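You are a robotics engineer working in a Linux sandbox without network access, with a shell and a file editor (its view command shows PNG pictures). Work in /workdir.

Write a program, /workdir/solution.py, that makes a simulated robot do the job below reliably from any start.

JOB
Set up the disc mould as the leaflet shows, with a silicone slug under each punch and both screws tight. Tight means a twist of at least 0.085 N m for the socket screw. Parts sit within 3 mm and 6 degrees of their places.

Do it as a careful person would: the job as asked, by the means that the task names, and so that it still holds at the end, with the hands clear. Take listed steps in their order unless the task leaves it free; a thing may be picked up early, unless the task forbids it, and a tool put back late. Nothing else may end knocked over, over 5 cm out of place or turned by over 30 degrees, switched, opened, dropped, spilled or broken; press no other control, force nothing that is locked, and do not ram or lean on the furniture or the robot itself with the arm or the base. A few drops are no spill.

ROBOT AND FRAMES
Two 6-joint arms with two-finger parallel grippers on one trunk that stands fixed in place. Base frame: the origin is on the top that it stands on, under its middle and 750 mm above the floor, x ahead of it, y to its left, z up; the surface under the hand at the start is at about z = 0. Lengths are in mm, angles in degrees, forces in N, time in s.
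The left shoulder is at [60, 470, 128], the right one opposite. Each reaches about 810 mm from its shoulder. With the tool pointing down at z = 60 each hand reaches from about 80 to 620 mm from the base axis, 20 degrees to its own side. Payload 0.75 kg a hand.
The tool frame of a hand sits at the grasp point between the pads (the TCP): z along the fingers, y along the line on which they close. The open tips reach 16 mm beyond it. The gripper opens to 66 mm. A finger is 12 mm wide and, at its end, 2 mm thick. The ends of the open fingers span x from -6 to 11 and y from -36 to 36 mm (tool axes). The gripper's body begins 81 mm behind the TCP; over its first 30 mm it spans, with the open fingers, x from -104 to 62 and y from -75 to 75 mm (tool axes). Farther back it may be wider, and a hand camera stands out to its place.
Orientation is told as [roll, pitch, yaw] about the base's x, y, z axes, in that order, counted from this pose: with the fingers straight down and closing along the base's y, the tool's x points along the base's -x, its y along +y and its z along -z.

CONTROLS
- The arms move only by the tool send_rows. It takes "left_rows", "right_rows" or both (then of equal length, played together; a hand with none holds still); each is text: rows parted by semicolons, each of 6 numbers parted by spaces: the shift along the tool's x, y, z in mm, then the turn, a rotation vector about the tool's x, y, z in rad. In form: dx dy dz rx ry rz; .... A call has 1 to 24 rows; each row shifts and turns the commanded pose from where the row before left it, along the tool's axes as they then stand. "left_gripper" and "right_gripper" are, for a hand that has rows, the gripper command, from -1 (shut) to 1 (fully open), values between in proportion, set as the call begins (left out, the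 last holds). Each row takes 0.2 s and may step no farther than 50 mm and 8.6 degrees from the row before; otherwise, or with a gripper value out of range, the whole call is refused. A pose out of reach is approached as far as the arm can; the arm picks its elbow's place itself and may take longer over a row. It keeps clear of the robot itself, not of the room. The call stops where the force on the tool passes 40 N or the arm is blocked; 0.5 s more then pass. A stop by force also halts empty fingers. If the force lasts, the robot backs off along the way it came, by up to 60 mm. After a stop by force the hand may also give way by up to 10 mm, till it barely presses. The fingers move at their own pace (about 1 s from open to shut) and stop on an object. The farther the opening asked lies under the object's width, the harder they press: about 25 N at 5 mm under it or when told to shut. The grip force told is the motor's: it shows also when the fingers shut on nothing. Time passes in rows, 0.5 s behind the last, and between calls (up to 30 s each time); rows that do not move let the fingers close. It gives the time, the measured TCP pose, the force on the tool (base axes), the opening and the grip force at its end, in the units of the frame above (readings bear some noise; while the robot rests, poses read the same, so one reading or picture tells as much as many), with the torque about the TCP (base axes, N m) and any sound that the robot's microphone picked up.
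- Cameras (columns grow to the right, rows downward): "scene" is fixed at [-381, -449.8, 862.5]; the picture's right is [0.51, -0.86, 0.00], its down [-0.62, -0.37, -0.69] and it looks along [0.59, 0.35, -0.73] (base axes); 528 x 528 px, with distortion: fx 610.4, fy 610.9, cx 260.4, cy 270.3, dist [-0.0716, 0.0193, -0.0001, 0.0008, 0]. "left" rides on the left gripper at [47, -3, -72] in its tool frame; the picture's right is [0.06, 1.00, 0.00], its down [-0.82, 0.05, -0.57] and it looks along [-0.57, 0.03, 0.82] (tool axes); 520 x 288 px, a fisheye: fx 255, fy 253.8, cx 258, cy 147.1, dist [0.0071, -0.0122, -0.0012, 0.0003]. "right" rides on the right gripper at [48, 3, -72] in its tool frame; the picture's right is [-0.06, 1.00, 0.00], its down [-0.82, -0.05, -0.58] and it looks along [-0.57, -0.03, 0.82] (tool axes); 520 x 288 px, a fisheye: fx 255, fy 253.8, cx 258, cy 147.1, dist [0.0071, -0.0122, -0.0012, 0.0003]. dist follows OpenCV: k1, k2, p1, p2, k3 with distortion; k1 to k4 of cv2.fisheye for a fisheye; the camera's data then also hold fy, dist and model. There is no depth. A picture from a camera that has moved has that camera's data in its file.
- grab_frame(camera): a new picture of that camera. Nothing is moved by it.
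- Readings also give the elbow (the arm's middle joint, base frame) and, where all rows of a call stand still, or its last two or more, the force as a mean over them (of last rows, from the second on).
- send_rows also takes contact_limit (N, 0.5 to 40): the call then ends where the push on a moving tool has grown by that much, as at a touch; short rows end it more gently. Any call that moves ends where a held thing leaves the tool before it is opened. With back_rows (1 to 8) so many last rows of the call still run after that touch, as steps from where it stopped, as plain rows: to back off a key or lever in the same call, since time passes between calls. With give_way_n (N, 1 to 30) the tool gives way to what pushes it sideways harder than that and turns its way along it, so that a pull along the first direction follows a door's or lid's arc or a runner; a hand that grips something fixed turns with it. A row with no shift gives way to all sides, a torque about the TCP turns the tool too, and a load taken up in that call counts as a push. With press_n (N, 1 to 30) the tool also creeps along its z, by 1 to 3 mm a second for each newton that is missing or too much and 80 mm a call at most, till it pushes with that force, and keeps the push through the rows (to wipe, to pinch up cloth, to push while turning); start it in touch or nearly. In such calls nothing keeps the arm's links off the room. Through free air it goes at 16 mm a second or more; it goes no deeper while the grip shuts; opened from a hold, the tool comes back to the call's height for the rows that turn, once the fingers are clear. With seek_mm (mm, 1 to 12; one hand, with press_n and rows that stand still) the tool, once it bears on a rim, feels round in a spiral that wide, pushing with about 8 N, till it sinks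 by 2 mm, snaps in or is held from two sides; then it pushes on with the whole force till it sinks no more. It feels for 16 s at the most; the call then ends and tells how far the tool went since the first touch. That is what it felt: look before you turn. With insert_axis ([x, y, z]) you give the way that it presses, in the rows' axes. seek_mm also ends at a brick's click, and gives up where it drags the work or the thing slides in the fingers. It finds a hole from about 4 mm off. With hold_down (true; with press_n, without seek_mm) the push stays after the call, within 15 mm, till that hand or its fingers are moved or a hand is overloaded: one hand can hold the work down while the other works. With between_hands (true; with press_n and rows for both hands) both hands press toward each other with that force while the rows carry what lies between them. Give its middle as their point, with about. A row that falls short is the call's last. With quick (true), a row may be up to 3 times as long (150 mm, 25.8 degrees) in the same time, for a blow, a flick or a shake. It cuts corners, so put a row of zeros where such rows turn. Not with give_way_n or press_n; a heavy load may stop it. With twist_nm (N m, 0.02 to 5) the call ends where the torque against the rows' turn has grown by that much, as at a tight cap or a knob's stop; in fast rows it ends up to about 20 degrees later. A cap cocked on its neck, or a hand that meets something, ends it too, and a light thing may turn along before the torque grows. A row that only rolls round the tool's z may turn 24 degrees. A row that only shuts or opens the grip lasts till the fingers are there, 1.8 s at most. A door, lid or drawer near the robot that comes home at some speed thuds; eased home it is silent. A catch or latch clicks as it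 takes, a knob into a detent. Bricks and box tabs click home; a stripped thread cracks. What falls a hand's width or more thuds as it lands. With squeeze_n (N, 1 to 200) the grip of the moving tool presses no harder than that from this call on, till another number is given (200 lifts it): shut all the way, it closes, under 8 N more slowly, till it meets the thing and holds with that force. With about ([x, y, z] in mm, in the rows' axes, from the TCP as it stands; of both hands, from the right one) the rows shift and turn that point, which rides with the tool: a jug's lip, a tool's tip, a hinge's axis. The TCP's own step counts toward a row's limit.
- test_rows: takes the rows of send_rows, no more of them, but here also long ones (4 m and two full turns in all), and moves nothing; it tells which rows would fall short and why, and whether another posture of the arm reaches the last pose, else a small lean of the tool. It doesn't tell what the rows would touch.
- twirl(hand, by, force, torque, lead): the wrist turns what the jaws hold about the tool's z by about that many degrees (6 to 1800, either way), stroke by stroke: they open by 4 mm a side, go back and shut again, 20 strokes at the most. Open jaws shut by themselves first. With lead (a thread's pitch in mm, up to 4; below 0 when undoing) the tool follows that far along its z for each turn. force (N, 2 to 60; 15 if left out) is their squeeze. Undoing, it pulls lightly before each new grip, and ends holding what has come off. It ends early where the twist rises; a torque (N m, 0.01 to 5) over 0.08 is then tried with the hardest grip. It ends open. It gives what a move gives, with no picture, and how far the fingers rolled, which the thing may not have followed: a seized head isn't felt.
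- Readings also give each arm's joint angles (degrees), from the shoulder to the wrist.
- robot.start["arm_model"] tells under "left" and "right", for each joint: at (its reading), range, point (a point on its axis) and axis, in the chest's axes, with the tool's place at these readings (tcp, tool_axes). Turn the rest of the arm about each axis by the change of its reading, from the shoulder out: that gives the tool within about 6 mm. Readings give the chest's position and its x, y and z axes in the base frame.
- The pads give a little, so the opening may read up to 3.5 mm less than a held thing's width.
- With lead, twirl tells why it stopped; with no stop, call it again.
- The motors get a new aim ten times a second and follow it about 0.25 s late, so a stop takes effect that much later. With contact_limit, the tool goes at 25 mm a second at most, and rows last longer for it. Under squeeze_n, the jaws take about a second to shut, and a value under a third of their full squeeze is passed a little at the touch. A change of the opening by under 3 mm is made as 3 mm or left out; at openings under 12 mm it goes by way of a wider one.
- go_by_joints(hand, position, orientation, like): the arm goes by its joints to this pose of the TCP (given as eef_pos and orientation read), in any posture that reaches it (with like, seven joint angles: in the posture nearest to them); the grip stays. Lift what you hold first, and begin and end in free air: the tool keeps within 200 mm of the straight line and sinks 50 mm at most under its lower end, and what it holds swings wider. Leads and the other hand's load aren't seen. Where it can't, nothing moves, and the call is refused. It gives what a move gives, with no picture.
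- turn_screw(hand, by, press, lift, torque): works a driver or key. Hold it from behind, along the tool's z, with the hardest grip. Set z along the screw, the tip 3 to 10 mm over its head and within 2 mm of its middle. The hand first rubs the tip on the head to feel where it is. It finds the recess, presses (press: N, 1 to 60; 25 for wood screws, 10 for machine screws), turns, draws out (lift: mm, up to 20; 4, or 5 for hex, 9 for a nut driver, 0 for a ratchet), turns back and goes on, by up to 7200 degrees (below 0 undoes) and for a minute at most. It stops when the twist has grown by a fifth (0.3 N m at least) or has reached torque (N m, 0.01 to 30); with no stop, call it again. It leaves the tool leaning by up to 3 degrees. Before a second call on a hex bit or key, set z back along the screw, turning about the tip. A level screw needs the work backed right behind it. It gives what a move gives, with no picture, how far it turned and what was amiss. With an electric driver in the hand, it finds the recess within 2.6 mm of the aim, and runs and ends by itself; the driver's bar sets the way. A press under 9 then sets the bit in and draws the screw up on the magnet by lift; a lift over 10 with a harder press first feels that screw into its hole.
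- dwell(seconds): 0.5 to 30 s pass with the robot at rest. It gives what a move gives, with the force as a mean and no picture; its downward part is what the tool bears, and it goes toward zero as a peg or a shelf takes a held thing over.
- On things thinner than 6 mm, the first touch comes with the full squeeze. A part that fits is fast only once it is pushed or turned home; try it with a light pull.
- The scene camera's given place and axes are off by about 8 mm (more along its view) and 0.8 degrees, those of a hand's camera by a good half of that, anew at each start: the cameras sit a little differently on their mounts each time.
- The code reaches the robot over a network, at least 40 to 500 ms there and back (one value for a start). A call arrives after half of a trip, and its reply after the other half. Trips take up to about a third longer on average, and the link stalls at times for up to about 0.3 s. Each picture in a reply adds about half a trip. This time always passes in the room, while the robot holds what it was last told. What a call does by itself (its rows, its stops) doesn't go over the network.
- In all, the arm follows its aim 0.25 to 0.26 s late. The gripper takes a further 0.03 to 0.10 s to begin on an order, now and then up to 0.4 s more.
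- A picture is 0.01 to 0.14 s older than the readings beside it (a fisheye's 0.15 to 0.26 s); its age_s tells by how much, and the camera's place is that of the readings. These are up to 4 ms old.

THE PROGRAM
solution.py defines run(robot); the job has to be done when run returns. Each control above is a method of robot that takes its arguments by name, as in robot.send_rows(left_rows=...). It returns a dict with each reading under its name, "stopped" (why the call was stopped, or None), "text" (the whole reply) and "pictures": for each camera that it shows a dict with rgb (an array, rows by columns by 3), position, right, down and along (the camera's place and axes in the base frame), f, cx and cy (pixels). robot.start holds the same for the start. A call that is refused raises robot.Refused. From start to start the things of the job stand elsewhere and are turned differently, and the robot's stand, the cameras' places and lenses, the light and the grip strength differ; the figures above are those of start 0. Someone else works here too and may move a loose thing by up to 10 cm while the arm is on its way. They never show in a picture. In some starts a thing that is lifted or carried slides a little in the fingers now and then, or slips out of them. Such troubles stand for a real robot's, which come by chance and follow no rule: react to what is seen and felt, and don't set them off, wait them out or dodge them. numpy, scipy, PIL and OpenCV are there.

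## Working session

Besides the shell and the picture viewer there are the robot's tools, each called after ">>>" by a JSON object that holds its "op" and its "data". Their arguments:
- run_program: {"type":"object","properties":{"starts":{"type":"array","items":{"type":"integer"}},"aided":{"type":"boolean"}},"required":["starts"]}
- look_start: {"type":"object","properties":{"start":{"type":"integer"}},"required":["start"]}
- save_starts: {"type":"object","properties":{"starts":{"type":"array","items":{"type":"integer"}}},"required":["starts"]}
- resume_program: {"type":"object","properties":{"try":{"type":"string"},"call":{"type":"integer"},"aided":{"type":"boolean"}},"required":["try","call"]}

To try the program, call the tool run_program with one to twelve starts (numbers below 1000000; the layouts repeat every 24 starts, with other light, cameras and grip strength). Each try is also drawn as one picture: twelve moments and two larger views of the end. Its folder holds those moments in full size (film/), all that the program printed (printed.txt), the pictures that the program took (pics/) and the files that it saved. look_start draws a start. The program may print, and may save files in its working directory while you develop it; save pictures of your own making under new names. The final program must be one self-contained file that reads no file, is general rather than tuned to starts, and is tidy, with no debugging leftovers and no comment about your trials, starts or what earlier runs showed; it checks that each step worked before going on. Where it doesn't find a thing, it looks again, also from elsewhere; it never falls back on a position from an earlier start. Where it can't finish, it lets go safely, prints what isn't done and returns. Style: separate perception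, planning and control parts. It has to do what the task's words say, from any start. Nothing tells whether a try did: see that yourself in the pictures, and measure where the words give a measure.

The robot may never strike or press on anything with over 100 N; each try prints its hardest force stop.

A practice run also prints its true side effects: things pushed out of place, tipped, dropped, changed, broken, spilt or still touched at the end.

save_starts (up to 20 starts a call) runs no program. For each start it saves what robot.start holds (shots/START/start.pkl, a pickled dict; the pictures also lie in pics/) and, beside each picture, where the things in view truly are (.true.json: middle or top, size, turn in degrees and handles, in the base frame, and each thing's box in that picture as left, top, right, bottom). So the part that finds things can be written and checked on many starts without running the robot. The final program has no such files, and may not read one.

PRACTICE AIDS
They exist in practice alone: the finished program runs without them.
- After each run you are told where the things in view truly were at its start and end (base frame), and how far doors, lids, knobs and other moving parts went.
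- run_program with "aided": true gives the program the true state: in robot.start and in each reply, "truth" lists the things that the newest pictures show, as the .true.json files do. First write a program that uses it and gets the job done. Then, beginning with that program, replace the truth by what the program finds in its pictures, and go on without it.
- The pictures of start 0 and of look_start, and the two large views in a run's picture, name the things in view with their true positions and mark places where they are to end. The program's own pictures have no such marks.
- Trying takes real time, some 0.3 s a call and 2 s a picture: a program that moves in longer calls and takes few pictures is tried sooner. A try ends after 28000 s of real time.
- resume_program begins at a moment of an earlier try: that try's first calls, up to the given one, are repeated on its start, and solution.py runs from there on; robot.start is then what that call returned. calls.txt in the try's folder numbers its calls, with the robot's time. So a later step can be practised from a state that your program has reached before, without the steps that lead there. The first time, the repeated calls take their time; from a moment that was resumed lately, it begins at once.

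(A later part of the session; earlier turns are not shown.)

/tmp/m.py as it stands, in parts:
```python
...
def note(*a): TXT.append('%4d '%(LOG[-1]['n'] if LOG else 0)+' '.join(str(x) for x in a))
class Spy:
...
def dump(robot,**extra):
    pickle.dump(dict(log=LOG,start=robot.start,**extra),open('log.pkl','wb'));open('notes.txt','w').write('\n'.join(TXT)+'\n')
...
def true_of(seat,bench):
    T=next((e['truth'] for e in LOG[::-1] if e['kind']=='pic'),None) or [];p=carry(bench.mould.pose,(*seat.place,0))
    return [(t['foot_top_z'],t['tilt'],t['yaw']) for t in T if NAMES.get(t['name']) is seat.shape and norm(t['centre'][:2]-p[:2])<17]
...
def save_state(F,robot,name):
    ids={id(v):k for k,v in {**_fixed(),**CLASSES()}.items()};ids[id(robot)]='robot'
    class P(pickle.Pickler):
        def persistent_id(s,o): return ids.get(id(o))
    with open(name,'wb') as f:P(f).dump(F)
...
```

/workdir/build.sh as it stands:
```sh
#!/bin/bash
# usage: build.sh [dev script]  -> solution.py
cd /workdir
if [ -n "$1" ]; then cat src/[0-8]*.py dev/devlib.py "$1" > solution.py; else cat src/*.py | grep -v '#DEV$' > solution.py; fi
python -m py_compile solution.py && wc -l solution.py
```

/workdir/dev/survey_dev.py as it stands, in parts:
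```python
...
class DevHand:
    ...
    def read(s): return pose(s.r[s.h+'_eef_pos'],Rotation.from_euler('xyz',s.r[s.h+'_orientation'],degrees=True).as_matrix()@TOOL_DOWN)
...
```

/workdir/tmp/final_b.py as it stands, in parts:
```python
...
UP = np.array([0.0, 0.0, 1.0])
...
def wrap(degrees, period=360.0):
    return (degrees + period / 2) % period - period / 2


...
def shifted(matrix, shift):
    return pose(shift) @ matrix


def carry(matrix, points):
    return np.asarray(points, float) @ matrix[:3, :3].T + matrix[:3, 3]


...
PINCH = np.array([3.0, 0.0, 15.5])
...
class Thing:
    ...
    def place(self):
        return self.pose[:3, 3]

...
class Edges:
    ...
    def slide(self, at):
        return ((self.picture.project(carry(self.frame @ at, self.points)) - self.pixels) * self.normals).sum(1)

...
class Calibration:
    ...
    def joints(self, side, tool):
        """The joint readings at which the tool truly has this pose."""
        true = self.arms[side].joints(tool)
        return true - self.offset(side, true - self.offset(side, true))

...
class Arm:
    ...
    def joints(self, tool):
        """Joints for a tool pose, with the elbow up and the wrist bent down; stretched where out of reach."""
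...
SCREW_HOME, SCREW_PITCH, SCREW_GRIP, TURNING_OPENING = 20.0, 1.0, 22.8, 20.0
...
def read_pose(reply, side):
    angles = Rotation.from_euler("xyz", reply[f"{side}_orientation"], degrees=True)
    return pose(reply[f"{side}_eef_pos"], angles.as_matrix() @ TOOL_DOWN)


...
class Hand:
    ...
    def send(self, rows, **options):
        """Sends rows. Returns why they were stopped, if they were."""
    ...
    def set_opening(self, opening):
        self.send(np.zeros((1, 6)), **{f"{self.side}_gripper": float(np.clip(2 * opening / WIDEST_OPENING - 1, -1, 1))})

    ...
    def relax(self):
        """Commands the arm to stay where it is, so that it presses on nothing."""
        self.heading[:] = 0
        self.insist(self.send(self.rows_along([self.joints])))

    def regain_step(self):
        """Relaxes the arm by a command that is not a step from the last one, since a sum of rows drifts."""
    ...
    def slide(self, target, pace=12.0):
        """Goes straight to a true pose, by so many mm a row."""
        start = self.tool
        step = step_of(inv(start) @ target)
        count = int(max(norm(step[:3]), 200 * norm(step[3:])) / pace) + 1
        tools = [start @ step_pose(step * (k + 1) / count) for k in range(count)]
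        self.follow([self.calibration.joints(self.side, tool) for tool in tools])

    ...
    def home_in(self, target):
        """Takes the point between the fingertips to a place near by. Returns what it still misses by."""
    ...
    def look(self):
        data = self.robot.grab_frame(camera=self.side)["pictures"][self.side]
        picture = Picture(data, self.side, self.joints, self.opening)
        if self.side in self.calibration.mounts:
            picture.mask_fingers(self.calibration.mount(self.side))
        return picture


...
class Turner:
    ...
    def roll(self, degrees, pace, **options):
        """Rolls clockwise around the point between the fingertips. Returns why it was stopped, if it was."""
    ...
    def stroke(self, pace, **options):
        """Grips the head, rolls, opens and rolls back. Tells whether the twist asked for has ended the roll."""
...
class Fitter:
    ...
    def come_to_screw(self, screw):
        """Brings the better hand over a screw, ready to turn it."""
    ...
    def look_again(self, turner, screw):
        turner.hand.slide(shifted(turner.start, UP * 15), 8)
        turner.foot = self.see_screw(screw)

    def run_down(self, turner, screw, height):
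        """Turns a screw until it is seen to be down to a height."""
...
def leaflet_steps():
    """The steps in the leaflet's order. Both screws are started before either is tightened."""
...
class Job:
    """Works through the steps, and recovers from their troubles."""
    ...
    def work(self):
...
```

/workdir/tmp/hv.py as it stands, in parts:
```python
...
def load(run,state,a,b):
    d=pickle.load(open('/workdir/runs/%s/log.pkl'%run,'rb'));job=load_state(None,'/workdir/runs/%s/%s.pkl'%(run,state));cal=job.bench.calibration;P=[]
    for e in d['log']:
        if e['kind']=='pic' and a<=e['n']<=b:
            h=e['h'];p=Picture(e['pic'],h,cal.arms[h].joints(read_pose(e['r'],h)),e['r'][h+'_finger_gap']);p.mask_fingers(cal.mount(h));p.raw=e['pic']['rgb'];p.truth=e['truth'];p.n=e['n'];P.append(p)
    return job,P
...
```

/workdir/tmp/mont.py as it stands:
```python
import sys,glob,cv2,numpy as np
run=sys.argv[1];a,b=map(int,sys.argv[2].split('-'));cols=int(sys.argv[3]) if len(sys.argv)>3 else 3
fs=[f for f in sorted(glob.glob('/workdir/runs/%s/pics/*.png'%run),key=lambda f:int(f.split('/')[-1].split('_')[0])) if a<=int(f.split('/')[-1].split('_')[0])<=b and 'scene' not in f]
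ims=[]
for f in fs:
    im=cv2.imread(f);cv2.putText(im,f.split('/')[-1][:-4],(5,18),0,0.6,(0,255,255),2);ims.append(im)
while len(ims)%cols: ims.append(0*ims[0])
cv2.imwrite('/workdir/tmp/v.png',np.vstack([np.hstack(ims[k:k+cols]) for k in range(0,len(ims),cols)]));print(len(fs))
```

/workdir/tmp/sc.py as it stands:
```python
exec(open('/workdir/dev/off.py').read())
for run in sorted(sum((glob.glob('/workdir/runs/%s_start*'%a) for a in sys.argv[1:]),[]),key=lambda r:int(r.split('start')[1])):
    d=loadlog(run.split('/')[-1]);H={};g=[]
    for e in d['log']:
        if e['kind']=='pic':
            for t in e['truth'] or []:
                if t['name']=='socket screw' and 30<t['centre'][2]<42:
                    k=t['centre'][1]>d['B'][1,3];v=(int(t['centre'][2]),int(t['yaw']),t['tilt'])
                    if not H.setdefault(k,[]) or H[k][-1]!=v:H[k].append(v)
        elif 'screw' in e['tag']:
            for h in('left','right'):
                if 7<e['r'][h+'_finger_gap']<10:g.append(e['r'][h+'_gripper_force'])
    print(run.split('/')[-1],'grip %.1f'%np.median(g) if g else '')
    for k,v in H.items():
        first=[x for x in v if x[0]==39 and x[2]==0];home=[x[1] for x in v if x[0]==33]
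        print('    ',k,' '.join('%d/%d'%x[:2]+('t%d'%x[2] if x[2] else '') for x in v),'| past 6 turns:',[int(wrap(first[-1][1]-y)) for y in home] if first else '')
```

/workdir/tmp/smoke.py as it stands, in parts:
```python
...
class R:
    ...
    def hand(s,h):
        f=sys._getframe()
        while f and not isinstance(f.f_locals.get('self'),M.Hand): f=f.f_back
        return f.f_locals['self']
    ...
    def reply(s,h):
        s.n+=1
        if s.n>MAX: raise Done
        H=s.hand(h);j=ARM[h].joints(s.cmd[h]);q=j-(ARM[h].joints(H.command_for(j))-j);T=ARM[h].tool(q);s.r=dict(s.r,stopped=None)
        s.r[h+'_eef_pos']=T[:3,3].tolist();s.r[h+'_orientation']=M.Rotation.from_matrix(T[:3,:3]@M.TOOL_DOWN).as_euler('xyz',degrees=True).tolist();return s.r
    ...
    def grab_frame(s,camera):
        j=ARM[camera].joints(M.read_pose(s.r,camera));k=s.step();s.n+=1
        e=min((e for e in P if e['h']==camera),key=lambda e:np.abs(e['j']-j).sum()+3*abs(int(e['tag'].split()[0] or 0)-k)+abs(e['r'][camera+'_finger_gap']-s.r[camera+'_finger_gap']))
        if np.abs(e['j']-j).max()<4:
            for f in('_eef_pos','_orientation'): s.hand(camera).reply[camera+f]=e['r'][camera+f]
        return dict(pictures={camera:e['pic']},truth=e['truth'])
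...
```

```bash
cd /workdir; sed -i '/from mont import mont/d' dev/off.py; sed -i "s/+' '.join('%d\/%d'.*v),/XX/" /dev/null; python tmp/sc.py 034 037 038 2>&1 | sed -e 's/  .*| past/   past/' | cut -c1-150 | paste - - - | sed -e 's/past 6 turns://g' -e 's/\s\+/ /g'
```

```text
034_start41 grip 33.0 [2, 12, 38, 41]
034_start42 grip 20.0 [-9, -3, 5, 10, 11, 12] 034_start43 grip 28.0
 [-15, -4, 10, 13] 034_start44 grip 33.0
 [-21, 18, 35, 36] 034_start45 grip 33.0
 [] [-4, 4, 16, 18] 034_start46 grip 33.0
 [-12, -7, 13, 15] 034_start47 grip 33.0
 034_start48 grip 23.0 [-6, 1, 8, 14, 18, 17]
034_start49 grip 33.0 [-10, 0, 14, 16]
034_start50 grip 33.0 [-16, -1, 17, 20, 19] 034_start51 grip 23.0
 [-21, -5, 4, 8, 12] 034_start52 grip 33.0 [-4, -3, 11, 13, 12]
 037_start53 grip 33.1 [-7, -2, 16, 18, 17, 16]
037_start54 grip 33.0 [-1, 2, 14, 15] 037_start55 grip 27.0
 [-7, 1, 13, 20, 22] 037_start56 grip 33.0
 [8, 19, 21] 037_start57 grip 33.0
 [3, 4, 16, 17] 037_start58 grip 33.0 [-6, 11, 26, 28]
037_start59 grip 29.0 037_start60 grip 33.0
 [-7, -1, 20, 22, 21] 037_start61 grip 22.0 [61]
 [-16, -5, 8, 11, 15, 17, 18, 17] 037_start62 grip 32.0 [-3, 45, 56, 58]
 037_start63 grip 33.0 [6, 7, 15]
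037_start64 grip 28.1 [-2, 1, 11, 18, 20] [-3, 12, 17, 19, 18]
038_start65 grip 33.0 [] [-2, -1, 12, 17]
038_start66 grip 26.0 [-7, 4, 8, 11, 13, 15, 17, 19, 21, 22, 24, 25, 26, 27, 28, 29, 30, 31, 32, 33, 34, 35, 36, 37, 38, 39, 40, 41, 40, 41] 038_start67 grip 31.0
 [25, 29, 32, 35, 37, 39, 41, 42, 44, 45, 46, 48, 49, 50, 61, 62, 61, 62, 61, 62, 60, 61, 62, 63, 62, 63, 61, 63] 038_start68 grip 33.0 [-18, -5, 13, 16, 15]
 [13] 038_start69 grip 33.0 [-2, 27, 26, 37, 39, 38, 37, 36]
038_start70 grip 27.0 [-11, -4, 9, 15, 17] 
038_start71 grip 33.0 [-24, -7, 18, 19] 
038_start72 grip 33.0 [1, 4, 20, 24, 23] 038_start73 grip 31.9
 [-16, -4, 11, 13] 038_start74 grip 28.0
 [-165, -2, 9, 13, 15] 038_start75 grip 33.0
 [-19, -3, 18, 20] 038_start76 grip 22.0 [-25, -2, 7, 11, 14, 15, 16]
 [0, 13, 25, 31, 35, 38, 39, 38] sed: couldn't edit /dev/null: not a regular file
```

```bash
cd /workdir; python - <<'E'
import pickle,numpy as np
d=pickle.load(open('/workdir/runs/036_start41/log.pkl','rb'))
for o in d['out'][::6]: print(o[0],'%.1f lag %.2f M %.2f gap %.1f sq %.0f t %.0f'%(o[1],o[2]-o[1],o[3],o[4],o[5],o[6]))
E
grep -n "screw 0" runs/034_start41/notes.txt | cut -c1-140; cat dev/e13.py | head -60
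```

```text
('slow', None) -118.4 lag 0.41 M -0.07 gap 7.5 sq 34 t 1515
('slow', None) -103.0 lag 0.02 M 0.02 gap 7.5 sq 33 t 1525
('slow', None) -88.3 lag 0.39 M 0.01 gap 7.5 sq 33 t 1534
('slow', None) -72.9 lag -0.01 M 0.00 gap 7.5 sq 33 t 1544
('slow', None) -63.9 lag -0.02 M 0.11 gap 7.5 sq 33 t 1554
('slow', None) -57.8 lag -0.20 M 0.00 gap 7.5 sq 33 t 1563
('slow', None) -52.4 lag 0.45 M -0.08 gap 7.5 sq 32 t 1573
('slow', None) -45.9 lag -0.01 M 0.00 gap 7.5 sq 33 t 1582
('slow', None) -40.1 lag 0.12 M -0.01 gap 7.5 sq 34 t 1592
('slow', None) -34.1 lag 0.19 M 0.02 gap 7.5 sq 33 t 1602
('slow', None) -28.6 lag 0.68 M -0.10 gap 7.5 sq 33 t 1611
('slow', None) -23.0 lag 1.01 M -0.15 gap 7.8 sq 33 t 1620
('slow', None) -17.0 lag 1.09 M -0.17 gap 7.8 sq 33 t 1630
('slow', None) -10.8 lag 0.83 M -0.12 gap 8.2 sq 33 t 1640
('slow', None) -5.1 lag 1.15 M -0.15 gap 8.2 sq 33 t 1649
('slow', None) 1.3 lag 0.78 M -0.18 gap 8.5 sq 33 t 1658
('slow', None) 6.8 lag 1.23 M -0.16 gap 8.5 sq 33 t 1668
('slow', None) 13.8 lag 0.20 M -0.06 gap 8.5 sq 33 t 1677
('slow', None) 19.8 lag 0.24 M -0.08 gap 8.5 sq 33 t 1687
('slow', None) 26.2 lag -0.11 M 0.02 gap 8.2 sq 33 t 1696
('slow', None) 32.5 lag -0.42 M 0.17 gap 7.8 sq 33 t 1706
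('slow', None) 37.6 lag 0.46 M -0.12 gap 7.5 sq 33 t 1715
('slow', None) 42.8 lag 1.28 M -0.19 gap 7.8 sq 33 t 1725
('slow', None) 48.4 lag 1.61 M -0.25 gap 7.8 sq 33 t 1734
('slow', None) 54.4 lag 1.62 M -0.19 gap 8.2 sq 32 t 1744
('free', None) -119.7 lag 0.54 M -0.05 gap 20.4 sq 0 t 1787
('free', None) -113.3 lag 0.05 M 0.03 gap 20.4 sq 0 t 1795
('free', None) -107.0 lag -0.16 M 0.05 gap 20.4 sq 0 t 1802
('free', None) -101.6 lag 0.37 M -0.05 gap 20.4 sq 0 t 1810
('free', None) -95.3 lag 0.10 M -0.01 gap 20.4 sq 0 t 1818
122: 255   spare screw 0.79 0.69 [-0.03  0.01  0.01  0.02 -0.02 -0.  ]
123: 257   spare screw 0.81 0.68 [-0.17  0.1   0.02  0.02 -0.02 -0.  ]
146: 291   screw 0.59 0.67 [-0.37  0.44  1.96] 26.0 [([25.0, 53.0], 13, 3.0)]
153: 331   screw 0.83 0.69 [ 0.26 -0.1  -0.7 ] 24.62313906190403 [([23.0, 49.0], 0, -111.0)]
157: 344   screw 0.89 0.67 [ 0.12 -0.1  -0.61] 23.289805728570695 [([22.0, 48.0], 0, 130.0)]
161: 351   spare screw 0.81 0.71 [ 0.    0.12  0.01  0.01 -0.01 -0.  ]
162: 353   spare screw 0.77 0.67 [ 0.08 -0.01  0.03  0.02 -0.02 -0.  ]
183: 385   screw 0.77 0.69 [-0.03 -0.02 -0.51] 26.0 [([26.0, 52.0], 0, -77.0)]
189: 413   screw 0.77 0.67 [-0.04  0.03 -0.53] 23.33333333333333 [([23.0, 49.0], 0, 42.0)]
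193: 418   screw 0.77 0.67 [-0.03  0.04 -0.43] 23.33333333333333 [([23.0, 49.0], 0, 42.0)]
200: 458   screw 0.79 0.43 [ 0.02  0.25 -0.37] 20.0 [([20.0, 46.0], 0, -79.0)]
203: 471   screw 0.83 0.43 [-0.02  0.18 -0.35] 20.0 [([20.0, 46.0], 0, -89.0)]
210: 525   screw 0.76 0.44 [ 0.05  0.18 -0.59] 20.0 [([20.0, 46.0], 0, -115.0)]
214: 545   screw 0.81 0.43 [-0.09  0.12 -0.44] 20.0 [([20.0, 46.0], 0, -118.0)]
218: 553   screw 0.87 0.67 [ 0.21 -0.1  -0.93] 23.289805728570695 [([22.0, 48.0], 0, 130.0)]
225: 595   screw 0.83 0.47 [ 0.13 -0.13  0.19] 20.0 [([20.0, 46.0], 0, -104.0)]
228: 604   screw 0.81 0.48 [ 0.16 -0.07  0.11] 20.0 [([20.0, 46.0], 0, -103.0)]
235: 646   screw 0.81 0.46 [ 0.15 -0.11  0.23] 20.0 [([20.0, 46.0], 0, -114.0)]
239: 669   screw 0.84 0.46 [ 0.15 -0.07  0.17] 20.0 [([20.0, 46.0], 0, -115.0)]
def run(robot):
    import traceback
    robot=Spy(robot);F=load_state(robot,'/workdir/runs/026_start4/state50.pkl')
    try:
        for h in F.hands.values(): h.reply=robot.start;h.command=read_pose(robot.start,h.side)
        bench=F.bench;m=[m for m in bench.mould.members if m.shape is SCREW][0];m.pose[2,3]=20.0
        hand=F.at_work=F.hands['left'];axis=carry(bench.mould.pose,m.place);first,last=43.3,-196.7
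        def relook():
            hand.slide(turning_pose(axis,m.place[2]+SCREW_GRIP+15,first),8);hand.regain_step();return F.see_screw(m)
        foot=relook();F.stroke(m,foot,first,first-110,8);foot=relook()
        for rep in range(2):
            tools=[turning_pose(foot,foot[2]+20+SCREW_GRIP,h) for h in np.arange(first,first-(200 if rep==0 else 130),-2.5)]
            path=np.array([F.calibration.joints('left',t) for t in tools])
            hand.slide(tools[0],5);hand.settle(tools[0],1.0,PINCH,3);hand.set_opening(0)
            for k,q in enumerate(path[1:]):
                hand.send([*hand.rows_along([q]),np.zeros(6),np.zeros(6),np.zeros(6)]);y=''
                if k%2==0: hand.look();y=true_of(Seat(SCREW,m.place[:2],0,0),bench)
                note('P',2.5*(k+1),'%.2f'%((hand.arm.joints(hand.command)-hand.joints)[5]*hand.heading[5]),'%.3f'%(np.array(hand.reply['left_moment'])@hand.tool[:3,2]),hand.opening,y and y[0][2])
            hand.set_opening(TURNING_OPENING);hand.spin(path[::-4],quick=True);hand.spin(path[:1]);foot=relook()
    except Exception: note(traceback.format_exc());print('CRASH')
    finally: dump(robot,cal=(F.calibration.errors,F.calibration.mounts),B=F.bench.mould.pose)
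```

```bash
cd /workdir; grep " P " runs/027*/notes.txt | awk '{printf "%s:%s/%s/%s/%s  ", $3,$4,$5,$6,$7} NR%6==0{print ""}' | head -30; grep "screw\|stroke" runs/027*/notes.txt | cut -c1-130 | head; echo; cat dev/e14.py | head -30;  cat runs/028*/notes.txt | cut -c1-130 | grep -v "group\|bolster" | head -40
```

```text
   3   screw 0.85 0.47 [0.35 0.14 0.12] 20.0 [([21.0, 47.0], 0, -37.0)]
   8   stroke {'twist_nm': 0.03} (8.7, 23.2) 8.7 lag -0.00 turned 10 stopped in row 5 (left hand): the torque grew by the amount a
  13   screw 0.83 0.47 [0.4  0.18 0.13] 20.0 [([21.0, 47.0], 0, -47.0)]
  17   stroke {'twist_nm': 0.03} (8.4, 22.6) 8.4 lag -0.00 turned 5 stopped in row 3 (left hand): the torque grew by the amount as
  22   screw 0.82 0.47 [0.35 0.16 0.23] 20.0 [([21.0, 47.0], 0, -52.0)]
  29   stroke {'twist_nm': 0.04} (8.7, 22.6) 8.7 lag 0.87 turned 239 None
  34   screw 0.89 0.47 [0.04 0.2  0.65] 20.0 [([20.0, 46.0], 0, 125.0)]
  38   stroke {'twist_nm': 0.05} (8.4, 23.0) 8.4 lag -0.00 turned 4 stopped in row 3 (left hand): the torque grew by the amount as
  43   screw 0.91 0.47 [0.06 0.24 0.65] 20.0 [([20.0, 46.0], 0, 125.0)]
  47   stroke {'twist_nm': 0.06} (8.4, 23.3) 9.0 lag -0.00 turned 26 stopped in row 11 (left hand): the torque grew by the amount 

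def run(robot):
    import traceback
    robot=Spy(robot);F=load_state(robot,'/workdir/runs/026_start4/state50.pkl')
    try:
        for h in F.hands.values(): h.reply=robot.start;h.command=read_pose(robot.start,h.side)
        bench=F.bench;m=[m for m in bench.mould.members if m.shape is SCREW][0];m.pose[2,3]=20.0
        hand=F.at_work=F.hands['left'];axis=carry(bench.mould.pose,m.place);first,last=43.3,-196.7
        def relook():
            hand.slide(turning_pose(axis,m.place[2]+SCREW_GRIP+15,first),8);hand.regain_step();return F.see_screw(m)
        def yaw():
            hand.look();y=true_of(Seat(SCREW,m.place[:2],0,0),bench);return y and y[0][2]
        def stroke(pace=8,dz=0,off=(0,0),tilt=(0,0),hammer=0,**o):
            T=lambda h:tool_at((*foot[:2],foot[2]+20+SCREW_GRIP+dz),h)@pose((1+off[0],off[1],0),turn(np.radians([*tilt,0])))@pose(-PINCH)
            tools=[T(h) for h in np.linspace(first,last,int(240/pace)+1)]
            path=np.array([F.calibration.joints('left',t) for t in tools])
            hand.slide(tools[0],5);hand.settle(tools[0],1.0,PINCH,3);s=None
            if hammer:
                for k in range(0,len(path)-hammer,hammer):
                    s=s or hand.send(hand.rows_along(path[k+1:k+1+hammer],3 if o else 1),0,**o);op=hand.opening;hand.set_opening(TURNING_OPENING)
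            else:
                hand.set_opening(0);s=hand.spin(path[1:],**o);op=hand.opening;hand.set_opening(TURNING_OPENING)
            r=np.abs(path[:,5]-hand.joints[5]).argmin()
            hand.spin(path[np.linspace(r,0,int(r*pace/16)+2).round().astype(int)][1:],quick=True)
            return op,s and s[:60],yaw()
        for name,n,kw in (('quick',4,dict(pace=24,quick=True)),('base',4,{}),('hammer',2,dict(hammer=4)),('hammerq',2,dict(hammer=2,pace=20,quick=True)),
                          ('deep',2,dict(dz=-1.2)),('high',2,dict(dz=2)),('side',2,dict(off=(0,4))),('tiltx',2,dict(tilt=(7,0),dz=0.5)),
                          ('lean+',2,dict(tilt=(0,10),dz=1)),('lean-',2,dict(tilt=(0,-10),dz=1)),('quick',2,dict(pace=24,quick=True)),('slow',1,dict(pace=1.5))):
            foot=relook()
            note('V',name,[stroke(**kw) for _ in range(n)])
    except Exception: note(traceback.format_exc());print('CRASH')
   3   screw 0.84 0.47 [0.34 0.12 0.19] 20.0 [([21.0, 47.0], 0, -37.0)]
   7   stroke {} (8.7, 22.9) 8.7 lag 0.50 turned 110 None
  12   screw 0.83 0.47 [0.4  0.23 0.49] 20.0 [([20.0, 46.0], 0, -147.0)]
  17 P 2.5 0.38 -0.080 9.0 -150.0
  18 P 5.0 0.24 -0.060 9.0 
  20 P 7.5 0.31 0.030 9.0 -155.0
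  21 P 10.0 0.28 -0.080 9.0 
  23 P 12.5 0.56 0.030 9.0 -161.0
  24 P 15.0 0.70 -0.020 9.0 
  26 P 17.5 0.55 -0.050 9.0 -166.0
  27 P 20.0 0.33 -0.040 9.0 
  29 P 22.5 -0.05 -0.029 9.0 -171.0
  30 P 25.0 -0.04 -0.009 9.0 
  32 P 27.5 0.55 -0.060 9.0 -177.0
  33 P 30.0 0.62 -0.030 9.0 
  35 P 32.5 0.39 -0.010 9.0 178.0
  36 P 35.0 0.43 -0.080 9.0 
  38 P 37.5 -0.10 0.020 9.0 172.0
  39 P 40.0 0.48 0.040 9.0 
  41 P 42.5 0.36 -0.030 9.0 168.0
  42 P 45.0 0.16 0.040 8.7 
  44 P 47.5 0.43 -0.050 8.7 163.0
  45 P 50.0 0.59 -0.090 8.7 
  47 P 52.5 0.69 -0.040 8.7 158.0
  48 P 55.0 0.66 -0.069 8.7 
  50 P 57.5 0.23 -0.041 8.7 150.0
  51 P 60.0 0.40 0.010 8.7 
  53 P 62.5 0.62 -0.070 8.7 145.0
  54 P 65.0 0.58 -0.011 8.7 
  56 P 67.5 0.67 -0.031 8.7 139.0
  57 P 70.0 0.86 -0.041 8.7 
  59 P 72.5 0.30 -0.030 8.7 134.0
  60 P 75.0 0.56 -0.050 8.7 
  62 P 77.5 0.66 -0.070 8.7 129.0
  63 P 80.0 0.30 -0.050 8.7 
  65 P 82.5 0.98 -0.101 8.7 127.0
  66 P 85.0 0.60 -0.010 9.0 
  68 P 87.5 0.77 -0.101 9.0 126.0
  69 P 90.0 0.67 -0.050 9.0 
  71 P 92.5 0.56 -0.050 9.0 125.0
```

```bash
cd /workdir
cat > dev/e29.py <<'E'
class Enough(Exception): pass
def checkpoint(job,step,trouble):
    robot=job.hands.of['left'].robot;k=leaflet_steps().index(step);robot.tag='%d %s'%(k,step)
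    if k==9 and not trouble:
        save_state(job,robot,'state9.pkl');open('steps.txt','a').write('%d %s call %d\n'%(k,step,robot.n));raise Enough
def run(robot):
    import traceback
    robot=Spy(robot);job=Job(robot);OUT=[]
    try:
        try: job.work()
        except Enough: pass
        F=job.fitter;bench=job.bench;seat=leaflet_steps()[9].seat;screw=job.members[seat]
        turner=F.come_to_screw(screw);hand=turner.hand;h=hand.side;sign=hand.arm.sign
        def yaw():
            hand.look();t=true_of(seat,bench)
            if not t:
                robot.grab_frame(camera='scene');t=true_of(seat,bench)
            return (t[0][0][0],t[0][2]) if t else None
        def up_yaw():
            hand.slide(shifted(turner.start,UP*15),8);y=yaw();return y
        def squeeze(n): hand.send(np.zeros((1,6)),squeeze_n=n)
        plain=hand.set_opening
        def opening(o):
            plain(o)
            for _ in range(4):
                if o==0 and (hand.opening>10 or hand.squeeze<2): hand.send(np.zeros((4,6)))
        hand.set_opening=opening
        hand.grips=lambda w:6<hand.opening<11
        def strokes(tag,f,n,every=1,pace=8.0):
            squeeze(f);ys=[]
            for k in range(n):
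                turner.stroke(pace)
                if k%every==every-1: F.look_again(turner,screw);screw.place[2]=SCREW_HOME;ys.append(yaw())
            note('G',tag,f,'sq %.1f'%turner.squeeze,ys);return ys
        def ready():
            hand.slide(turner.start,5);hand.regain_step();hand.home_in(carry(turner.start,PINCH))
        def undo(tag,forces):
            y0=up_yaw()
            for f in forces:
                squeeze(f);ready();turner.roll(130,21);hand.set_opening(0);sq=hand.squeeze;turner.roll(-125,8);hand.set_opening(20);y=up_yaw()
                note('G undo',tag,f,'sq %.1f'%sq,y0,'->',y)
                if y and y0 and abs(wrap(y[1]-y0[1]))>50: return
        note('G entry',yaw(),h)
        squeeze(6);F.run_down(turner,screw,SCREW_HOME);note('G down',yaw())
        for f in (6,10,14,18,22,26,200): strokes('up',f,3)
        for f in (10,18): strokes('again',f,3,3)
        undo('A',(6,10,14,18,22,26,200,200,200))
        dump(robot,out=OUT)
        strokes('full',200,8,2)
        undo('B',(10,14,18,22,26,200,200,200))
        squeeze(200);ready();hand.set_opening(0)
        for k in range(200):
            turner.roll(1.0,8);T=read_pose(hand.reply,h)
            OUT.append((hand.joints[5]*sign,hand.arm.joints(hand.command)[5]*sign,np.dot(hand.reply[h+'_moment'],T[:3,2]),hand.opening,hand.squeeze,hand.reply['clock'],yaw() if k%4==0 else None))
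        hand.relax();hand.set_opening(20);turner.roll(-200,21);note('G slow',up_yaw())
        undo('C',(10,14,18,22,26,200,200,200))
        print('ok')
    except Exception: note(traceback.format_exc());print('CRASH')
    finally: dump(robot,out=OUT)
E
./build.sh dev/e29.py; cat tmp/smoke.py | head -30
```

```text
3158 solution.py
# kinematic mock: runs solution.py against the logged pictures of a run. usage: smoke.py RUN [max calls]
import sys,os,pickle,time,numpy as np
src=open('/workdir/solution.py').read();import types;M=types.ModuleType('solution');sys.modules['solution']=M;exec(compile(src,'solution.py','exec'),M.__dict__)
d=pickle.load(open('/workdir/runs/%s/log.pkl'%sys.argv[1],'rb'));MAX=int(sys.argv[2]) if len(sys.argv)>2 else 10**9
os.makedirs('/tmp/smoke',exist_ok=True);os.chdir('/tmp/smoke')
ARM={h:M.Arm(h) for h in M.SIDES};P=[e for e in d['log'] if e['kind']=='pic']
for e in P: e['j']=ARM[e['h']].joints(M.read_pose(e['r'],e['h']))
class Done(BaseException): pass
class R:
    class Refused(Exception): pass
    def __init__(s): s.start=d['start'];s.r={k:v for k,v in s.start.items() if k!='pictures'};s.cmd={h:M.read_pose(s.r,h) for h in M.SIDES};s.n=0
    def hand(s,h):
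        f=sys._getframe()
        while f and not isinstance(f.f_locals.get('self'),M.Hand): f=f.f_back
        return f.f_locals['self']
    def step(s):
        f=sys._getframe()
        while f and 'step' not in f.f_locals or (f and not isinstance(f.f_locals['step'],M.Step)): f=f.f_back
        return M.leaflet_steps().index(f.f_locals['step']) if f else 99
    def reply(s,h):
        s.n+=1
        if s.n>MAX: raise Done
        H=s.hand(h);j=ARM[h].joints(s.cmd[h]);q=j-(ARM[h].joints(H.command_for(j))-j);T=ARM[h].tool(q);s.r=dict(s.r,stopped=None)
        s.r[h+'_eef_pos']=T[:3,3].tolist();s.r[h+'_orientation']=M.Rotation.from_matrix(T[:3,:3]@M.TOOL_DOWN).as_euler('xyz',degrees=True).tolist();return s.r
    def send_rows(s,**k):
        h='left' if 'left_rows' in k else 'right'
        for row in k[h+'_rows'].split(';'):
            v=np.array(row.split(),float);assert np.linalg.norm(v[:3])<=50*(1+2*k.get('quick',0)) and np.linalg.norm(v[3:])<=.1501*(1+2*k.get('quick',0)),v
            s.cmd[h]=s.cmd[h]@M.step_pose(v)
        r=s.reply(h)
```

```bash
cd /workdir; python - <<'E'
s=open('dev/e29.py').read()
s=s.replace("squeeze(6);F.run_down(turner,screw,SCREW_HOME);note('G down',yaw())","""squeeze(8)
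        try: F.run_down(turner,screw,SCREW_HOME)
        except Trouble as e: note('G',e)
        screw.place[2]=SCREW_HOME;F.look_again(turner,screw);note('G down',yaw())""")
open('dev/e29.py','w').write(s)
E
./build.sh dev/e29.py; timeout 500 python tmp/smoke.py 037_start54 120 | tail -3
```

```text
3161 solution.py
  82 == set in the insert at (24.0, 0.0) 
 118 == set in the insert at (-12.0, 0.0) 
calls 121 58 s
```

>>> {"op": "run_program", "data": {"starts": [53,60,63,61], "aided": true}}

```text
start 53: the program ran to its end; ended at 2167 s after 1476 calls; force stops 0; side effects: none; picture: runs/046_start53/film.png
truly, at the start (base frame, mm): mould bolster middle [213.0, -67.0, 14.0], turned -90.0 degrees; cavity insert middle [22.0, 91.0, 20.0], turned -124.0 degrees; silicone slug middle [145.0, -238.0, 6.0], turned -62.0 degrees; brass punch middle [103.0, -121.0, 14.0], turned -52.0 degrees; cavity insert middle [-11.0, 182.0, 20.0], turned -65.0 degrees; silicone slug middle [220.0, -193.0, 6.0], turned -94.0 degrees; brass punch middle [134.0, -293.0, 14.0], turned -110.0 degrees; cavity insert middle [52.0, 248.0, 20.0], turned -63.0 degrees; silicone slug middle [242.0, -278.0, 6.0], turned -123.0 degrees; brass punch middle [82.0, -339.0, 14.0], turned -85.0 degrees; retainer plate middle [160.0, 132.0, 6.0], turned -77.0 degrees; press plate middle [295.0, 213.0, 6.0], turned -68.0 degrees; guide pillar middle [295.0, -250.0, 44.0], turned -88.0 degrees; guide pillar middle [297.0, -300.0, 44.0], turned -88.0 degrees; stem thermometer middle [299.0, -358.0, 28.0], turned -88.0 degrees; socket screw middle [292.0, -160.0, 26.0], turned -88.0 degrees
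truly, at the end (base frame, mm): mould bolster middle [213.0, -65.0, 14.0], turned -90.0 degrees; cavity insert middle [213.0, -17.0, 30.0], turned -122.0 degrees; silicone slug middle [145.0, -238.0, 6.0], turned -62.0 degrees; brass punch middle [103.0, -121.0, 14.0], turned -52.0 degrees; cavity insert middle [213.0, -89.0, 30.0], turned -33.0 degrees; silicone slug middle [220.0, -193.0, 6.0], turned -94.0 degrees; brass punch middle [134.0, -293.0, 14.0], turned -110.0 degrees; cavity insert middle [213.0, -53.0, 30.0], turned -48.0 degrees; silicone slug middle [242.0, -278.0, 6.0], turned -123.0 degrees; brass punch middle [82.0, -339.0, 14.0], turned -85.0 degrees; retainer plate middle [213.0, -52.0, 34.0], turned -90.0 degrees; press plate middle [295.0, 213.0, 6.0], turned -68.0 degrees; guide pillar middle [295.0, -250.0, 44.0], turned -88.0 degrees; guide pillar middle [297.0, -300.0, 44.0], turned -88.0 degrees; stem thermometer middle [299.0, -358.0, 28.0], turned -88.0 degrees; socket screw middle [226.0, -121.0, 33.0], turned -32.0 degrees
ok

start 60: the program ran to its end; ended at 2229 s after 1462 calls; force stops 0; side effects: none; picture: runs/046_start60/film.png
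truly, at the start (base frame, mm): mould bolster middle [138.0, -34.0, 14.0], turned -104.0 degrees; cavity insert middle [-60.0, 71.0, 20.0], turned -113.0 degrees; silicone slug middle [120.0, -169.0, 6.0], turned -79.0 degrees; brass punch middle [39.0, -102.0, 14.0], turned -74.0 degrees; cavity insert middle [2.0, 92.0, 20.0], turned -120.0 degrees; silicone slug middle [65.0, -262.0, 6.0], turned -74.0 degrees; brass punch middle [216.0, -216.0, 14.0], turned -82.0 degrees; cavity insert middle [-61.0, 254.0, 20.0], turned -91.0 degrees; silicone slug middle [230.0, -306.0, 6.0], turned -92.0 degrees; brass punch middle [43.0, -218.0, 14.0], turned -69.0 degrees; retainer plate middle [75.0, 256.0, 6.0], turned -89.0 degrees; press plate middle [185.0, 195.0, 6.0], turned -73.0 degrees; guide pillar middle [275.0, -145.0, 44.0], turned -95.0 degrees; guide pillar middle [271.0, -195.0, 44.0], turned -95.0 degrees; stem thermometer middle [267.0, -252.0, 28.0], turned -95.0 degrees; socket screw middle [283.0, -55.0, 26.0], turned -95.0 degrees
truly, at the end (base frame, mm): mould bolster middle [139.0, -31.0, 14.0], turned -104.0 degrees; cavity insert middle [150.0, 16.0, 30.0], turned -52.0 degrees; silicone slug middle [120.0, -169.0, 6.0], turned -79.0 degrees; brass punch middle [39.0, -102.0, 14.0], turned -74.0 degrees; cavity insert middle [141.0, -19.0, 30.0], turned -150.0 degrees; silicone slug middle [65.0, -262.0, 6.0], turned -74.0 degrees; brass punch middle [216.0, -216.0, 14.0], turned -82.0 degrees; cavity insert middle [133.0, -54.0, 30.0], turned -62.0 degrees; silicone slug middle [230.0, -306.0, 6.0], turned -92.0 degrees; brass punch middle [43.0, -218.0, 14.0], turned -69.0 degrees; retainer plate middle [142.0, -19.0, 34.0], turned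 -103.0 degrees; press plate middle [185.0, 195.0, 6.0], turned -73.0 degrees; guide pillar middle [275.0, -145.0, 44.0], turned -95.0 degrees; guide pillar middle [271.0, -195.0, 44.0], turned -95.0 degrees; stem thermometer middle [267.0, -252.0, 28.0], turned -95.0 degrees; socket screw middle [138.0, -89.0, 33.0], turned -95.0 degrees
ok

start 63: the program ran to its end; ended at 1969 s after 1497 calls; force stops 0; side effects: none; picture: runs/046_start63/film.png
truly, at the start (base frame, mm): mould bolster middle [111.0, -19.0, 14.0], turned -92.0 degrees; cavity insert middle [4.0, 131.0, 20.0], turned -103.0 degrees; silicone slug middle [162.0, -186.0, 6.0], turned -66.0 degrees; brass punch middle [-3.0, -159.0, 14.0], turned -87.0 degrees; cavity insert middle [31.0, 220.0, 20.0], turned -61.0 degrees; silicone slug middle [122.0, -243.0, 6.0], turned -107.0 degrees; brass punch middle [74.0, -215.0, 14.0], turned -84.0 degrees; cavity insert middle [-56.0, 181.0, 20.0], turned -124.0 degrees; silicone slug middle [64.0, -294.0, 6.0], turned -98.0 degrees; brass punch middle [109.0, -340.0, 14.0], turned -72.0 degrees; retainer plate middle [152.0, 207.0, 6.0], turned -101.0 degrees; press plate middle [250.0, 226.0, 6.0], turned -91.0 degrees; guide pillar middle [227.0, -220.0, 44.0], turned -84.0 degrees; guide pillar middle [233.0, -269.0, 44.0], turned -84.0 degrees; stem thermometer middle [239.0, -327.0, 28.0], turned -84.0 degrees; socket screw middle [218.0, -130.0, 26.0], turned -84.0 degrees
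truly, at the end (base frame, mm): mould bolster middle [111.0, -17.0, 14.0], turned -92.0 degrees; cavity insert middle [113.0, 31.0, 30.0], turned -132.0 degrees; silicone slug middle [162.0, -186.0, 6.0], turned -66.0 degrees; brass punch middle [-3.0, -159.0, 14.0], turned -87.0 degrees; cavity insert middle [112.0, -5.0, 30.0], turned -34.0 degrees; silicone slug middle [122.0, -243.0, 6.0], turned -107.0 degrees; brass punch middle [74.0, -215.0, 14.0], turned -84.0 degrees; cavity insert middle [111.0, -41.0, 30.0], turned -97.0 degrees; silicone slug middle [64.0, -294.0, 6.0], turned -98.0 degrees; brass punch middle [109.0, -340.0, 14.0], turned -72.0 degrees; retainer plate middle [112.0, -5.0, 34.0], turned -92.0 degrees; press plate middle [250.0, 226.0, 6.0], turned -91.0 degrees; guide pillar middle [227.0, -220.0, 44.0], turned -84.0 degrees; guide pillar middle [233.0, -270.0, 44.0], turned -84.0 degrees; stem thermometer middle [239.0, -327.0, 28.0], turned -84.0 degrees; socket screw middle [122.0, -74.0, 33.0], turned 25.0 degrees
ok

start 61: the program ran to its end; ended at 2570 s after 1491 calls; force stops 0; side effects: none; picture: runs/046_start61/film.png
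truly, at the start (base frame, mm): mould bolster middle [150.0, -20.0, 14.0], turned -114.0 degrees; cavity insert middle [29.0, 109.0, 20.0], turned -67.0 degrees; silicone slug middle [293.0, -98.0, 6.0], turned -81.0 degrees; cavity insert middle [-12.0, 171.0, 20.0], turned -117.0 degrees; silicone slug middle [234.0, -234.0, 6.0], turned -95.0 degrees; brass punch middle [77.0, -255.0, 14.0], turned -93.0 degrees; cavity insert middle [115.0, 337.0, 20.0], turned -126.0 degrees; silicone slug middle [147.0, -164.0, 6.0], turned -111.0 degrees; brass punch middle [115.0, -302.0, 14.0], turned -68.0 degrees; retainer plate middle [127.0, 214.0, 6.0], turned -101.0 degrees; press plate middle [224.0, 226.0, 6.0], turned -85.0 degrees; guide pillar middle [290.0, -267.0, 44.0], turned -94.0 degrees; guide pillar middle [286.0, -316.0, 44.0], turned -94.0 degrees; stem thermometer middle [281.0, -374.0, 28.0], turned -94.0 degrees; socket screw middle [296.0, -177.0, 26.0], turned -94.0 degrees; socket screw middle [293.0, -219.0, 26.0], turned -94.0 degrees
truly, at the end (base frame, mm): mould bolster middle [149.0, -20.0, 14.0], turned -115.0 degrees; cavity insert middle [154.0, -9.0, 30.0], turned -92.0 degrees; silicone slug middle [293.0, -98.0, 6.0], turned -81.0 degrees; brass punch middle [44.0, -88.0, 14.0], turned -92.0 degrees; cavity insert middle [140.0, -41.0, 30.0], turned -96.0 degrees; silicone slug middle [234.0, -234.0, 6.0], turned -95.0 degrees; brass punch middle [77.0, -255.0, 14.0], turned -93.0 degrees; cavity insert middle [170.0, 24.0, 30.0], turned -135.0 degrees; silicone slug middle [147.0, -164.0, 6.0], turned -111.0 degrees; brass punch middle [115.0, -302.0, 14.0], turned -68.0 degrees; retainer plate middle [155.0, -9.0, 34.0],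 turned -115.0 degrees; press plate middle [224.0, 226.0, 6.0], turned -85.0 degrees; guide pillar middle [286.0, -316.0, 44.0], turned -94.0 degrees; stem thermometer middle [281.0, -374.0, 28.0], turned -94.0 degrees; socket screw middle [138.0, -76.0, 33.0], turned 40.0 degrees; socket screw middle [171.0, 59.0, 37.0], turned 75.0 degrees
ok
```

```bash
cd /workdir; for s in 53 60 63 61; do echo "-- $s"; grep " G " runs/046_start$s/notes.txt | cut -c1-150; done
```

```text
-- 53
 439 G entry (23.0, 36.0) right
 482 G down (20.0, -83.0)
 522 G up 6 sq 30.5 [(20.0, -83.0), (20.0, -84.0), (20.0, -84.0)]
 564 G up 10 sq 20.7 [(20.0, -91.0), (20.0, -91.0), (20.0, -92.0)]
 605 G up 14 sq 11.9 [(20.0, -92.0), (20.0, -93.0), (20.0, -93.0)]
 647 G up 18 sq 22.9 [(20.0, -94.0), (20.0, -95.0), (20.0, -95.0)]
 692 G up 22 sq 21.5 [(20.0, -96.0), (20.0, -97.0), (20.0, -98.0)]
 733 G up 26 sq 24.2 [(20.0, -100.0), (20.0, -101.0), (20.0, -102.0)]
 776 G up 200 sq 32.8 [(20.0, -104.0), (20.0, -106.0), (20.0, -108.0)]
 811 G again 10 sq 19.3 [(20.0, -108.0)]
 842 G again 18 sq 21.4 [(20.0, -108.0)]
 855 G undo A 6 sq 16.4 (20.0, -108.0) -> (20.0, -107.0)
 867 G undo A 10 sq 10.1 (20.0, -108.0) -> (20.0, -106.0)
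 879 G undo A 14 sq 17.4 (20.0, -108.0) -> (20.0, -105.0)
 891 G undo A 18 sq 21.3 (20.0, -108.0) -> (20.0, -103.0)
 902 G undo A 22 sq 23.4 (20.0, -108.0) -> (20.0, -101.0)
 915 G undo A 26 sq 25.4 (20.0, -108.0) -> (20.0, -99.0)
 928 G undo A 200 sq 32.6 (20.0, -108.0) -> (20.0, -96.0)
 940 G undo A 200 sq 32.7 (20.0, -108.0) -> (20.0, -93.0)
 953 G undo A 200 sq 32.8 (20.0, -108.0) -> (20.0, 28.0)
1045 G full 200 sq 33.2 [(20.0, -98.0), (20.0, -102.0), (20.0, -105.0), (20.0, -109.0)]
1058 G undo B 10 sq 20.4 (20.0, -109.0) -> (20.0, -107.0)
1071 G undo B 14 sq 16.8 (20.0, -109.0) -> (20.0, -106.0)
1083 G undo B 18 sq 22.3 (20.0, -109.0) -> (20.0, -105.0)
1094 G undo B 22 sq 23.4 (20.0, -109.0) -> (20.0, -103.0)
1105 G undo B 26 sq 24.6 (20.0, -109.0) -> (20.0, -101.0)
1117 G undo B 200 sq 33.0 (20.0, -109.0) -> (20.0, -33.0)
1378 G slow (20.0, -120.0)
1391 G undo C 10 sq 9.1 (20.0, -120.0) -> (20.0, -119.0)
1402 G undo C 14 sq 15.7 (20.0, -120.0) -> (20.0, -118.0)
1415 G undo C 18 sq 16.6 (20.0, -120.0) -> (20.0, -116.0)
1427 G undo C 22 sq 22.7 (20.0, -120.0) -> (20.0, -114.0)
1439 G undo C 26 sq 23.0 (20.0, -120.0) -> (20.0, -111.0)
1451 G undo C 200 sq 32.6 (20.0, -120.0) -> (20.0, -108.0)
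1464 G undo C 200 sq 33.0 (20.0, -120.0) -> (20.0, -104.0)
1476 G undo C 200 sq 33.1 (20.0, -120.0) -> (20.0, -32.0)
-- 60
 493 G entry (23.0, 51.0) right
 536 G down (20.0, -69.0)
 574 G up 6 sq 8.7 [(20.0, -76.0), (20.0, -77.0), (20.0, -77.0)]
 612 G up 10 sq 18.0 [(20.0, -78.0), (20.0, -78.0), (20.0, -80.0)]
 653 G up 14 sq 20.6 [(20.0, -81.0), (20.0, -82.0), (20.0, -83.0)]
 694 G up 18 sq 20.1 [(20.0, -85.0), (20.0, -85.0), (20.0, -86.0)]
 733 G up 22 sq 20.9 [(20.0, -87.0), (20.0, -89.0), (20.0, -89.0)]
 774 G up 26 sq 23.1 [(20.0, -91.0), (20.0, -92.0), (20.0, -93.0)]
 813 G up 200 sq 32.9 [(20.0, -95.0), (20.0, -96.0), (20.0, -98.0)]
 844 G again 10 sq 20.3 [(20.0, -98.0)]
 877 G again 18 sq 17.2 [(20.0, -99.0)]
 890 G undo A 6 sq 15.0 (20.0, -99.0) -> (20.0, -98.0)
 903 G undo A 10 sq 9.7 (20.0, -99.0) -> (20.0, -97.0)
 915 G undo A 14 sq 20.1 (20.0, -99.0) -> (20.0, -95.0)
 928 G undo A 18 sq 22.2 (20.0, -99.0) -> (20.0, -93.0)
 940 G undo A 22 sq 23.2 (20.0, -99.0) -> (20.0, -91.0)
 951 G undo A 26 sq 24.4 (20.0, -99.0) -> (20.0, -20.0)
1032 G full 200 sq 33.2 [(20.0, -92.0), (20.0, -96.0), (20.0, -99.0), (20.0, -103.0)]
1046 G undo B 10 sq 12.4 (20.0, -103.0) -> (20.0, -102.0)
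1057 G undo B 14 sq 19.1 (20.0, -103.0) -> (20.0, -100.0)
1069 G undo B 18 sq 20.1 (20.0, -103.0) -> (20.0, -98.0)
1080 G undo B 22 sq 22.3 (20.0, -103.0) -> (20.0, -96.0)
1092 G undo B 26 sq 23.7 (20.0, -103.0) -> (20.0, -93.0)
1103 G undo B 200 sq 33.1 (20.0, -103.0) -> (20.0, -19.0)
1364 G slow (20.0, -114.0)
1378 G undo C 10 sq 9.2 (20.0, -114.0) -> (20.0, -113.0)
1390 G undo C 14 sq 12.2 (20.0, -114.0) -> (20.0, -113.0)
1403 G undo C 18 sq 22.9 (20.0, -114.0) -> (20.0, -111.0)
1415 G undo C 22 sq 20.5 (20.0, -114.0) -> (20.0, -109.0)
1427 G undo C 26 sq 22.5 (20.0, -114.0) -> (20.0, -107.0)
1439 G undo C 200 sq 33.1 (20.0, -114.0) -> (20.0, -103.0)
1451 G undo C 200 sq 33.2 (20.0, -114.0) -> (20.0, -99.0)
1462 G undo C 200 sq 32.5 (20.0, -114.0) -> (20.0, -95.0)
-- 63
 502 G entry (24.0, 53.0) right
 547 G down (21.0, -67.0)
 588 G up 6 sq 17.9 [(20.0, 58.0), (20.0, 48.0), (20.0, 45.0)]
 627 G up 10 sq 18.9 [(20.0, 45.0), (20.0, 44.0), (20.0, 42.0)]
 672 G up 14 sq 24.0 [(20.0, 42.0), (20.0, 41.0), (20.0, 39.0)]
 714 G up 18 sq 18.7 [(20.0, 38.0), (20.0, 37.0), (20.0, 37.0)]
 754 G up 22 sq 19.4 [(20.0, 36.0), (20.0, 35.0), (20.0, 34.0)]
 795 G up 26 sq 23.0 [(20.0, 32.0), (20.0, 31.0), (20.0, 30.0)]
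 837 G up 200 sq 32.9 [(20.0, 29.0), (20.0, 26.0), (20.0, 25.0)]
 869 G again 10 sq 19.2 [(20.0, 24.0)]
 902 G again 18 sq 20.6 [(20.0, 24.0)]
 913 G undo A 6 sq 18.5 (20.0, 24.0) -> (20.0, 25.0)
 926 G undo A 10 sq 19.8 (20.0, 24.0) -> (20.0, 27.0)
 938 G undo A 14 sq 19.3 (20.0, 24.0) -> (20.0, 29.0)
 950 G undo A 18 sq 21.4 (20.0, 24.0) -> (20.0, 31.0)
 963 G undo A 22 sq 24.0 (20.0, 24.0) -> (20.0, 33.0)
 974 G undo A 26 sq 23.9 (20.0, 24.0) -> (20.0, 105.0)
1067 G full 200 sq 33.0 [(20.0, 31.0), (20.0, 27.0), (20.0, 24.0), (20.0, 21.0)]
1078 G undo B 10 sq 11.5 (20.0, 21.0) -> (20.0, 22.0)
1090 G undo B 14 sq 17.9 (20.0, 21.0) -> (20.0, 23.0)
1103 G undo B 18 sq 20.8 (20.0, 21.0) -> (20.0, 25.0)
1115 G undo B 22 sq 21.7 (20.0, 21.0) -> (20.0, 27.0)
1126 G undo B 26 sq 23.8 (20.0, 21.0) -> (20.0, 30.0)
1138 G undo B 200 sq 32.9 (20.0, 21.0) -> (20.0, 105.0)
1401 G slow (20.0, 10.0)
1415 G undo C 10 sq 19.7 (20.0, 10.0) -> (20.0, 11.0)
1427 G undo C 14 sq 18.3 (20.0, 10.0) -> (20.0, 12.0)
1439 G undo C 18 sq 21.5 (20.0, 10.0) -> (20.0, 13.0)
1451 G undo C 22 sq 21.7 (20.0, 10.0) -> (20.0, 15.0)
1460 G undo C 26 sq 23.3 (20.0, 10.0) -> (20.0, 16.0)
1472 G undo C 200 sq 33.3 (20.0, 10.0) -> (20.0, 19.0)
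1484 G undo C 200 sq 33.0 (20.0, 10.0) -> (20.0, 22.0)
1497 G undo C 200 sq 32.8 (20.0, 10.0) -> (20.0, 25.0)
-- 61
 493 G entry (23.0, 50.0) right
 535 G down (20.0, -57.0)
 575 G up 6 sq 5.0 [(20.0, -57.0), (20.0, -57.0), (20.0, -57.0)]
 615 G up 10 sq 13.5 [(20.0, -58.0), (20.0, -58.0), (20.0, -59.0)]
 654 G up 14 sq 12.9 [(20.0, -60.0), (20.0, -61.0), (20.0, -61.0)]
 692 G up 18 sq 16.3 [(20.0, -63.0), (20.0, -65.0), (20.0, -66.0)]
 732 G up 22 sq 21.8 [(20.0, -68.0), (20.0, -70.0), (20.0, -71.0)]
 772 G up 26 sq 22.1 [(20.0, -72.0), (20.0, -73.0), (20.0, -73.0)]
 813 G up 200 sq 21.9 [(20.0, -74.0), (20.0, -74.0), (20.0, -75.0)]
 847 G again 10 sq 11.6 [(20.0, -74.0)]
 880 G again 18 sq 17.0 [(20.0, -75.0)]
 894 G undo A 6 sq 6.0 (20.0, -75.0) -> (20.0, -75.0)
 906 G undo A 10 sq 12.8 (20.0, -75.0) -> (20.0, -74.0)
 917 G undo A 14 sq 14.5 (20.0, -75.0) -> (20.0, -73.0)
 930 G undo A 18 sq 15.8 (20.0, -75.0) -> (20.0, -72.0)
 942 G undo A 22 sq 22.1 (20.0, -75.0) -> (20.0, -70.0)
 954 G undo A 26 sq 21.8 (20.0, -75.0) -> (20.0, -68.0)
 965 G undo A 200 sq 22.4 (20.0, -75.0) -> (20.0, -66.0)
 977 G undo A 200 sq 22.5 (20.0, -75.0) -> (20.0, -21.0)
1066 G full 200 sq 21.5 [(20.0, -65.0), (20.0, -69.0), (20.0, -71.0), (20.0, -73.0)]
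1080 G undo B 10 sq 12.6 (20.0, -73.0) -> (20.0, -72.0)
1093 G undo B 14 sq 13.4 (20.0, -73.0) -> (20.0, -71.0)
1106 G undo B 18 sq 17.0 (20.0, -73.0) -> (20.0, -70.0)
1118 G undo B 22 sq 22.7 (20.0, -73.0) -> (20.0, -68.0)
1129 G undo B 26 sq 21.7 (20.0, -73.0) -> (20.0, -66.0)
1140 G undo B 200 sq 22.6 (20.0, -73.0) -> (20.0, 40.0)
1403 G slow (20.0, -76.0)
1417 G undo C 10 sq 12.0 (20.0, -76.0) -> (20.0, -75.0)
1429 G undo C 14 sq 15.7 (20.0, -76.0) -> (20.0, -74.0)
1441 G undo C 18 sq 15.9 (20.0, -76.0) -> (20.0, -73.0)
1452 G undo C 22 sq 22.4 (20.0, -76.0) -> (20.0, -71.0)
1467 G undo C 26 sq 22.7 (20.0, -76.0) -> (20.0, -69.0)
1480 G undo C 200 sq 22.2 (20.0, -76.0) -> (20.0, -67.0)
1491 G undo C 200 sq 22.0 (20.0, -76.0) -> (20.0, 40.0)
```

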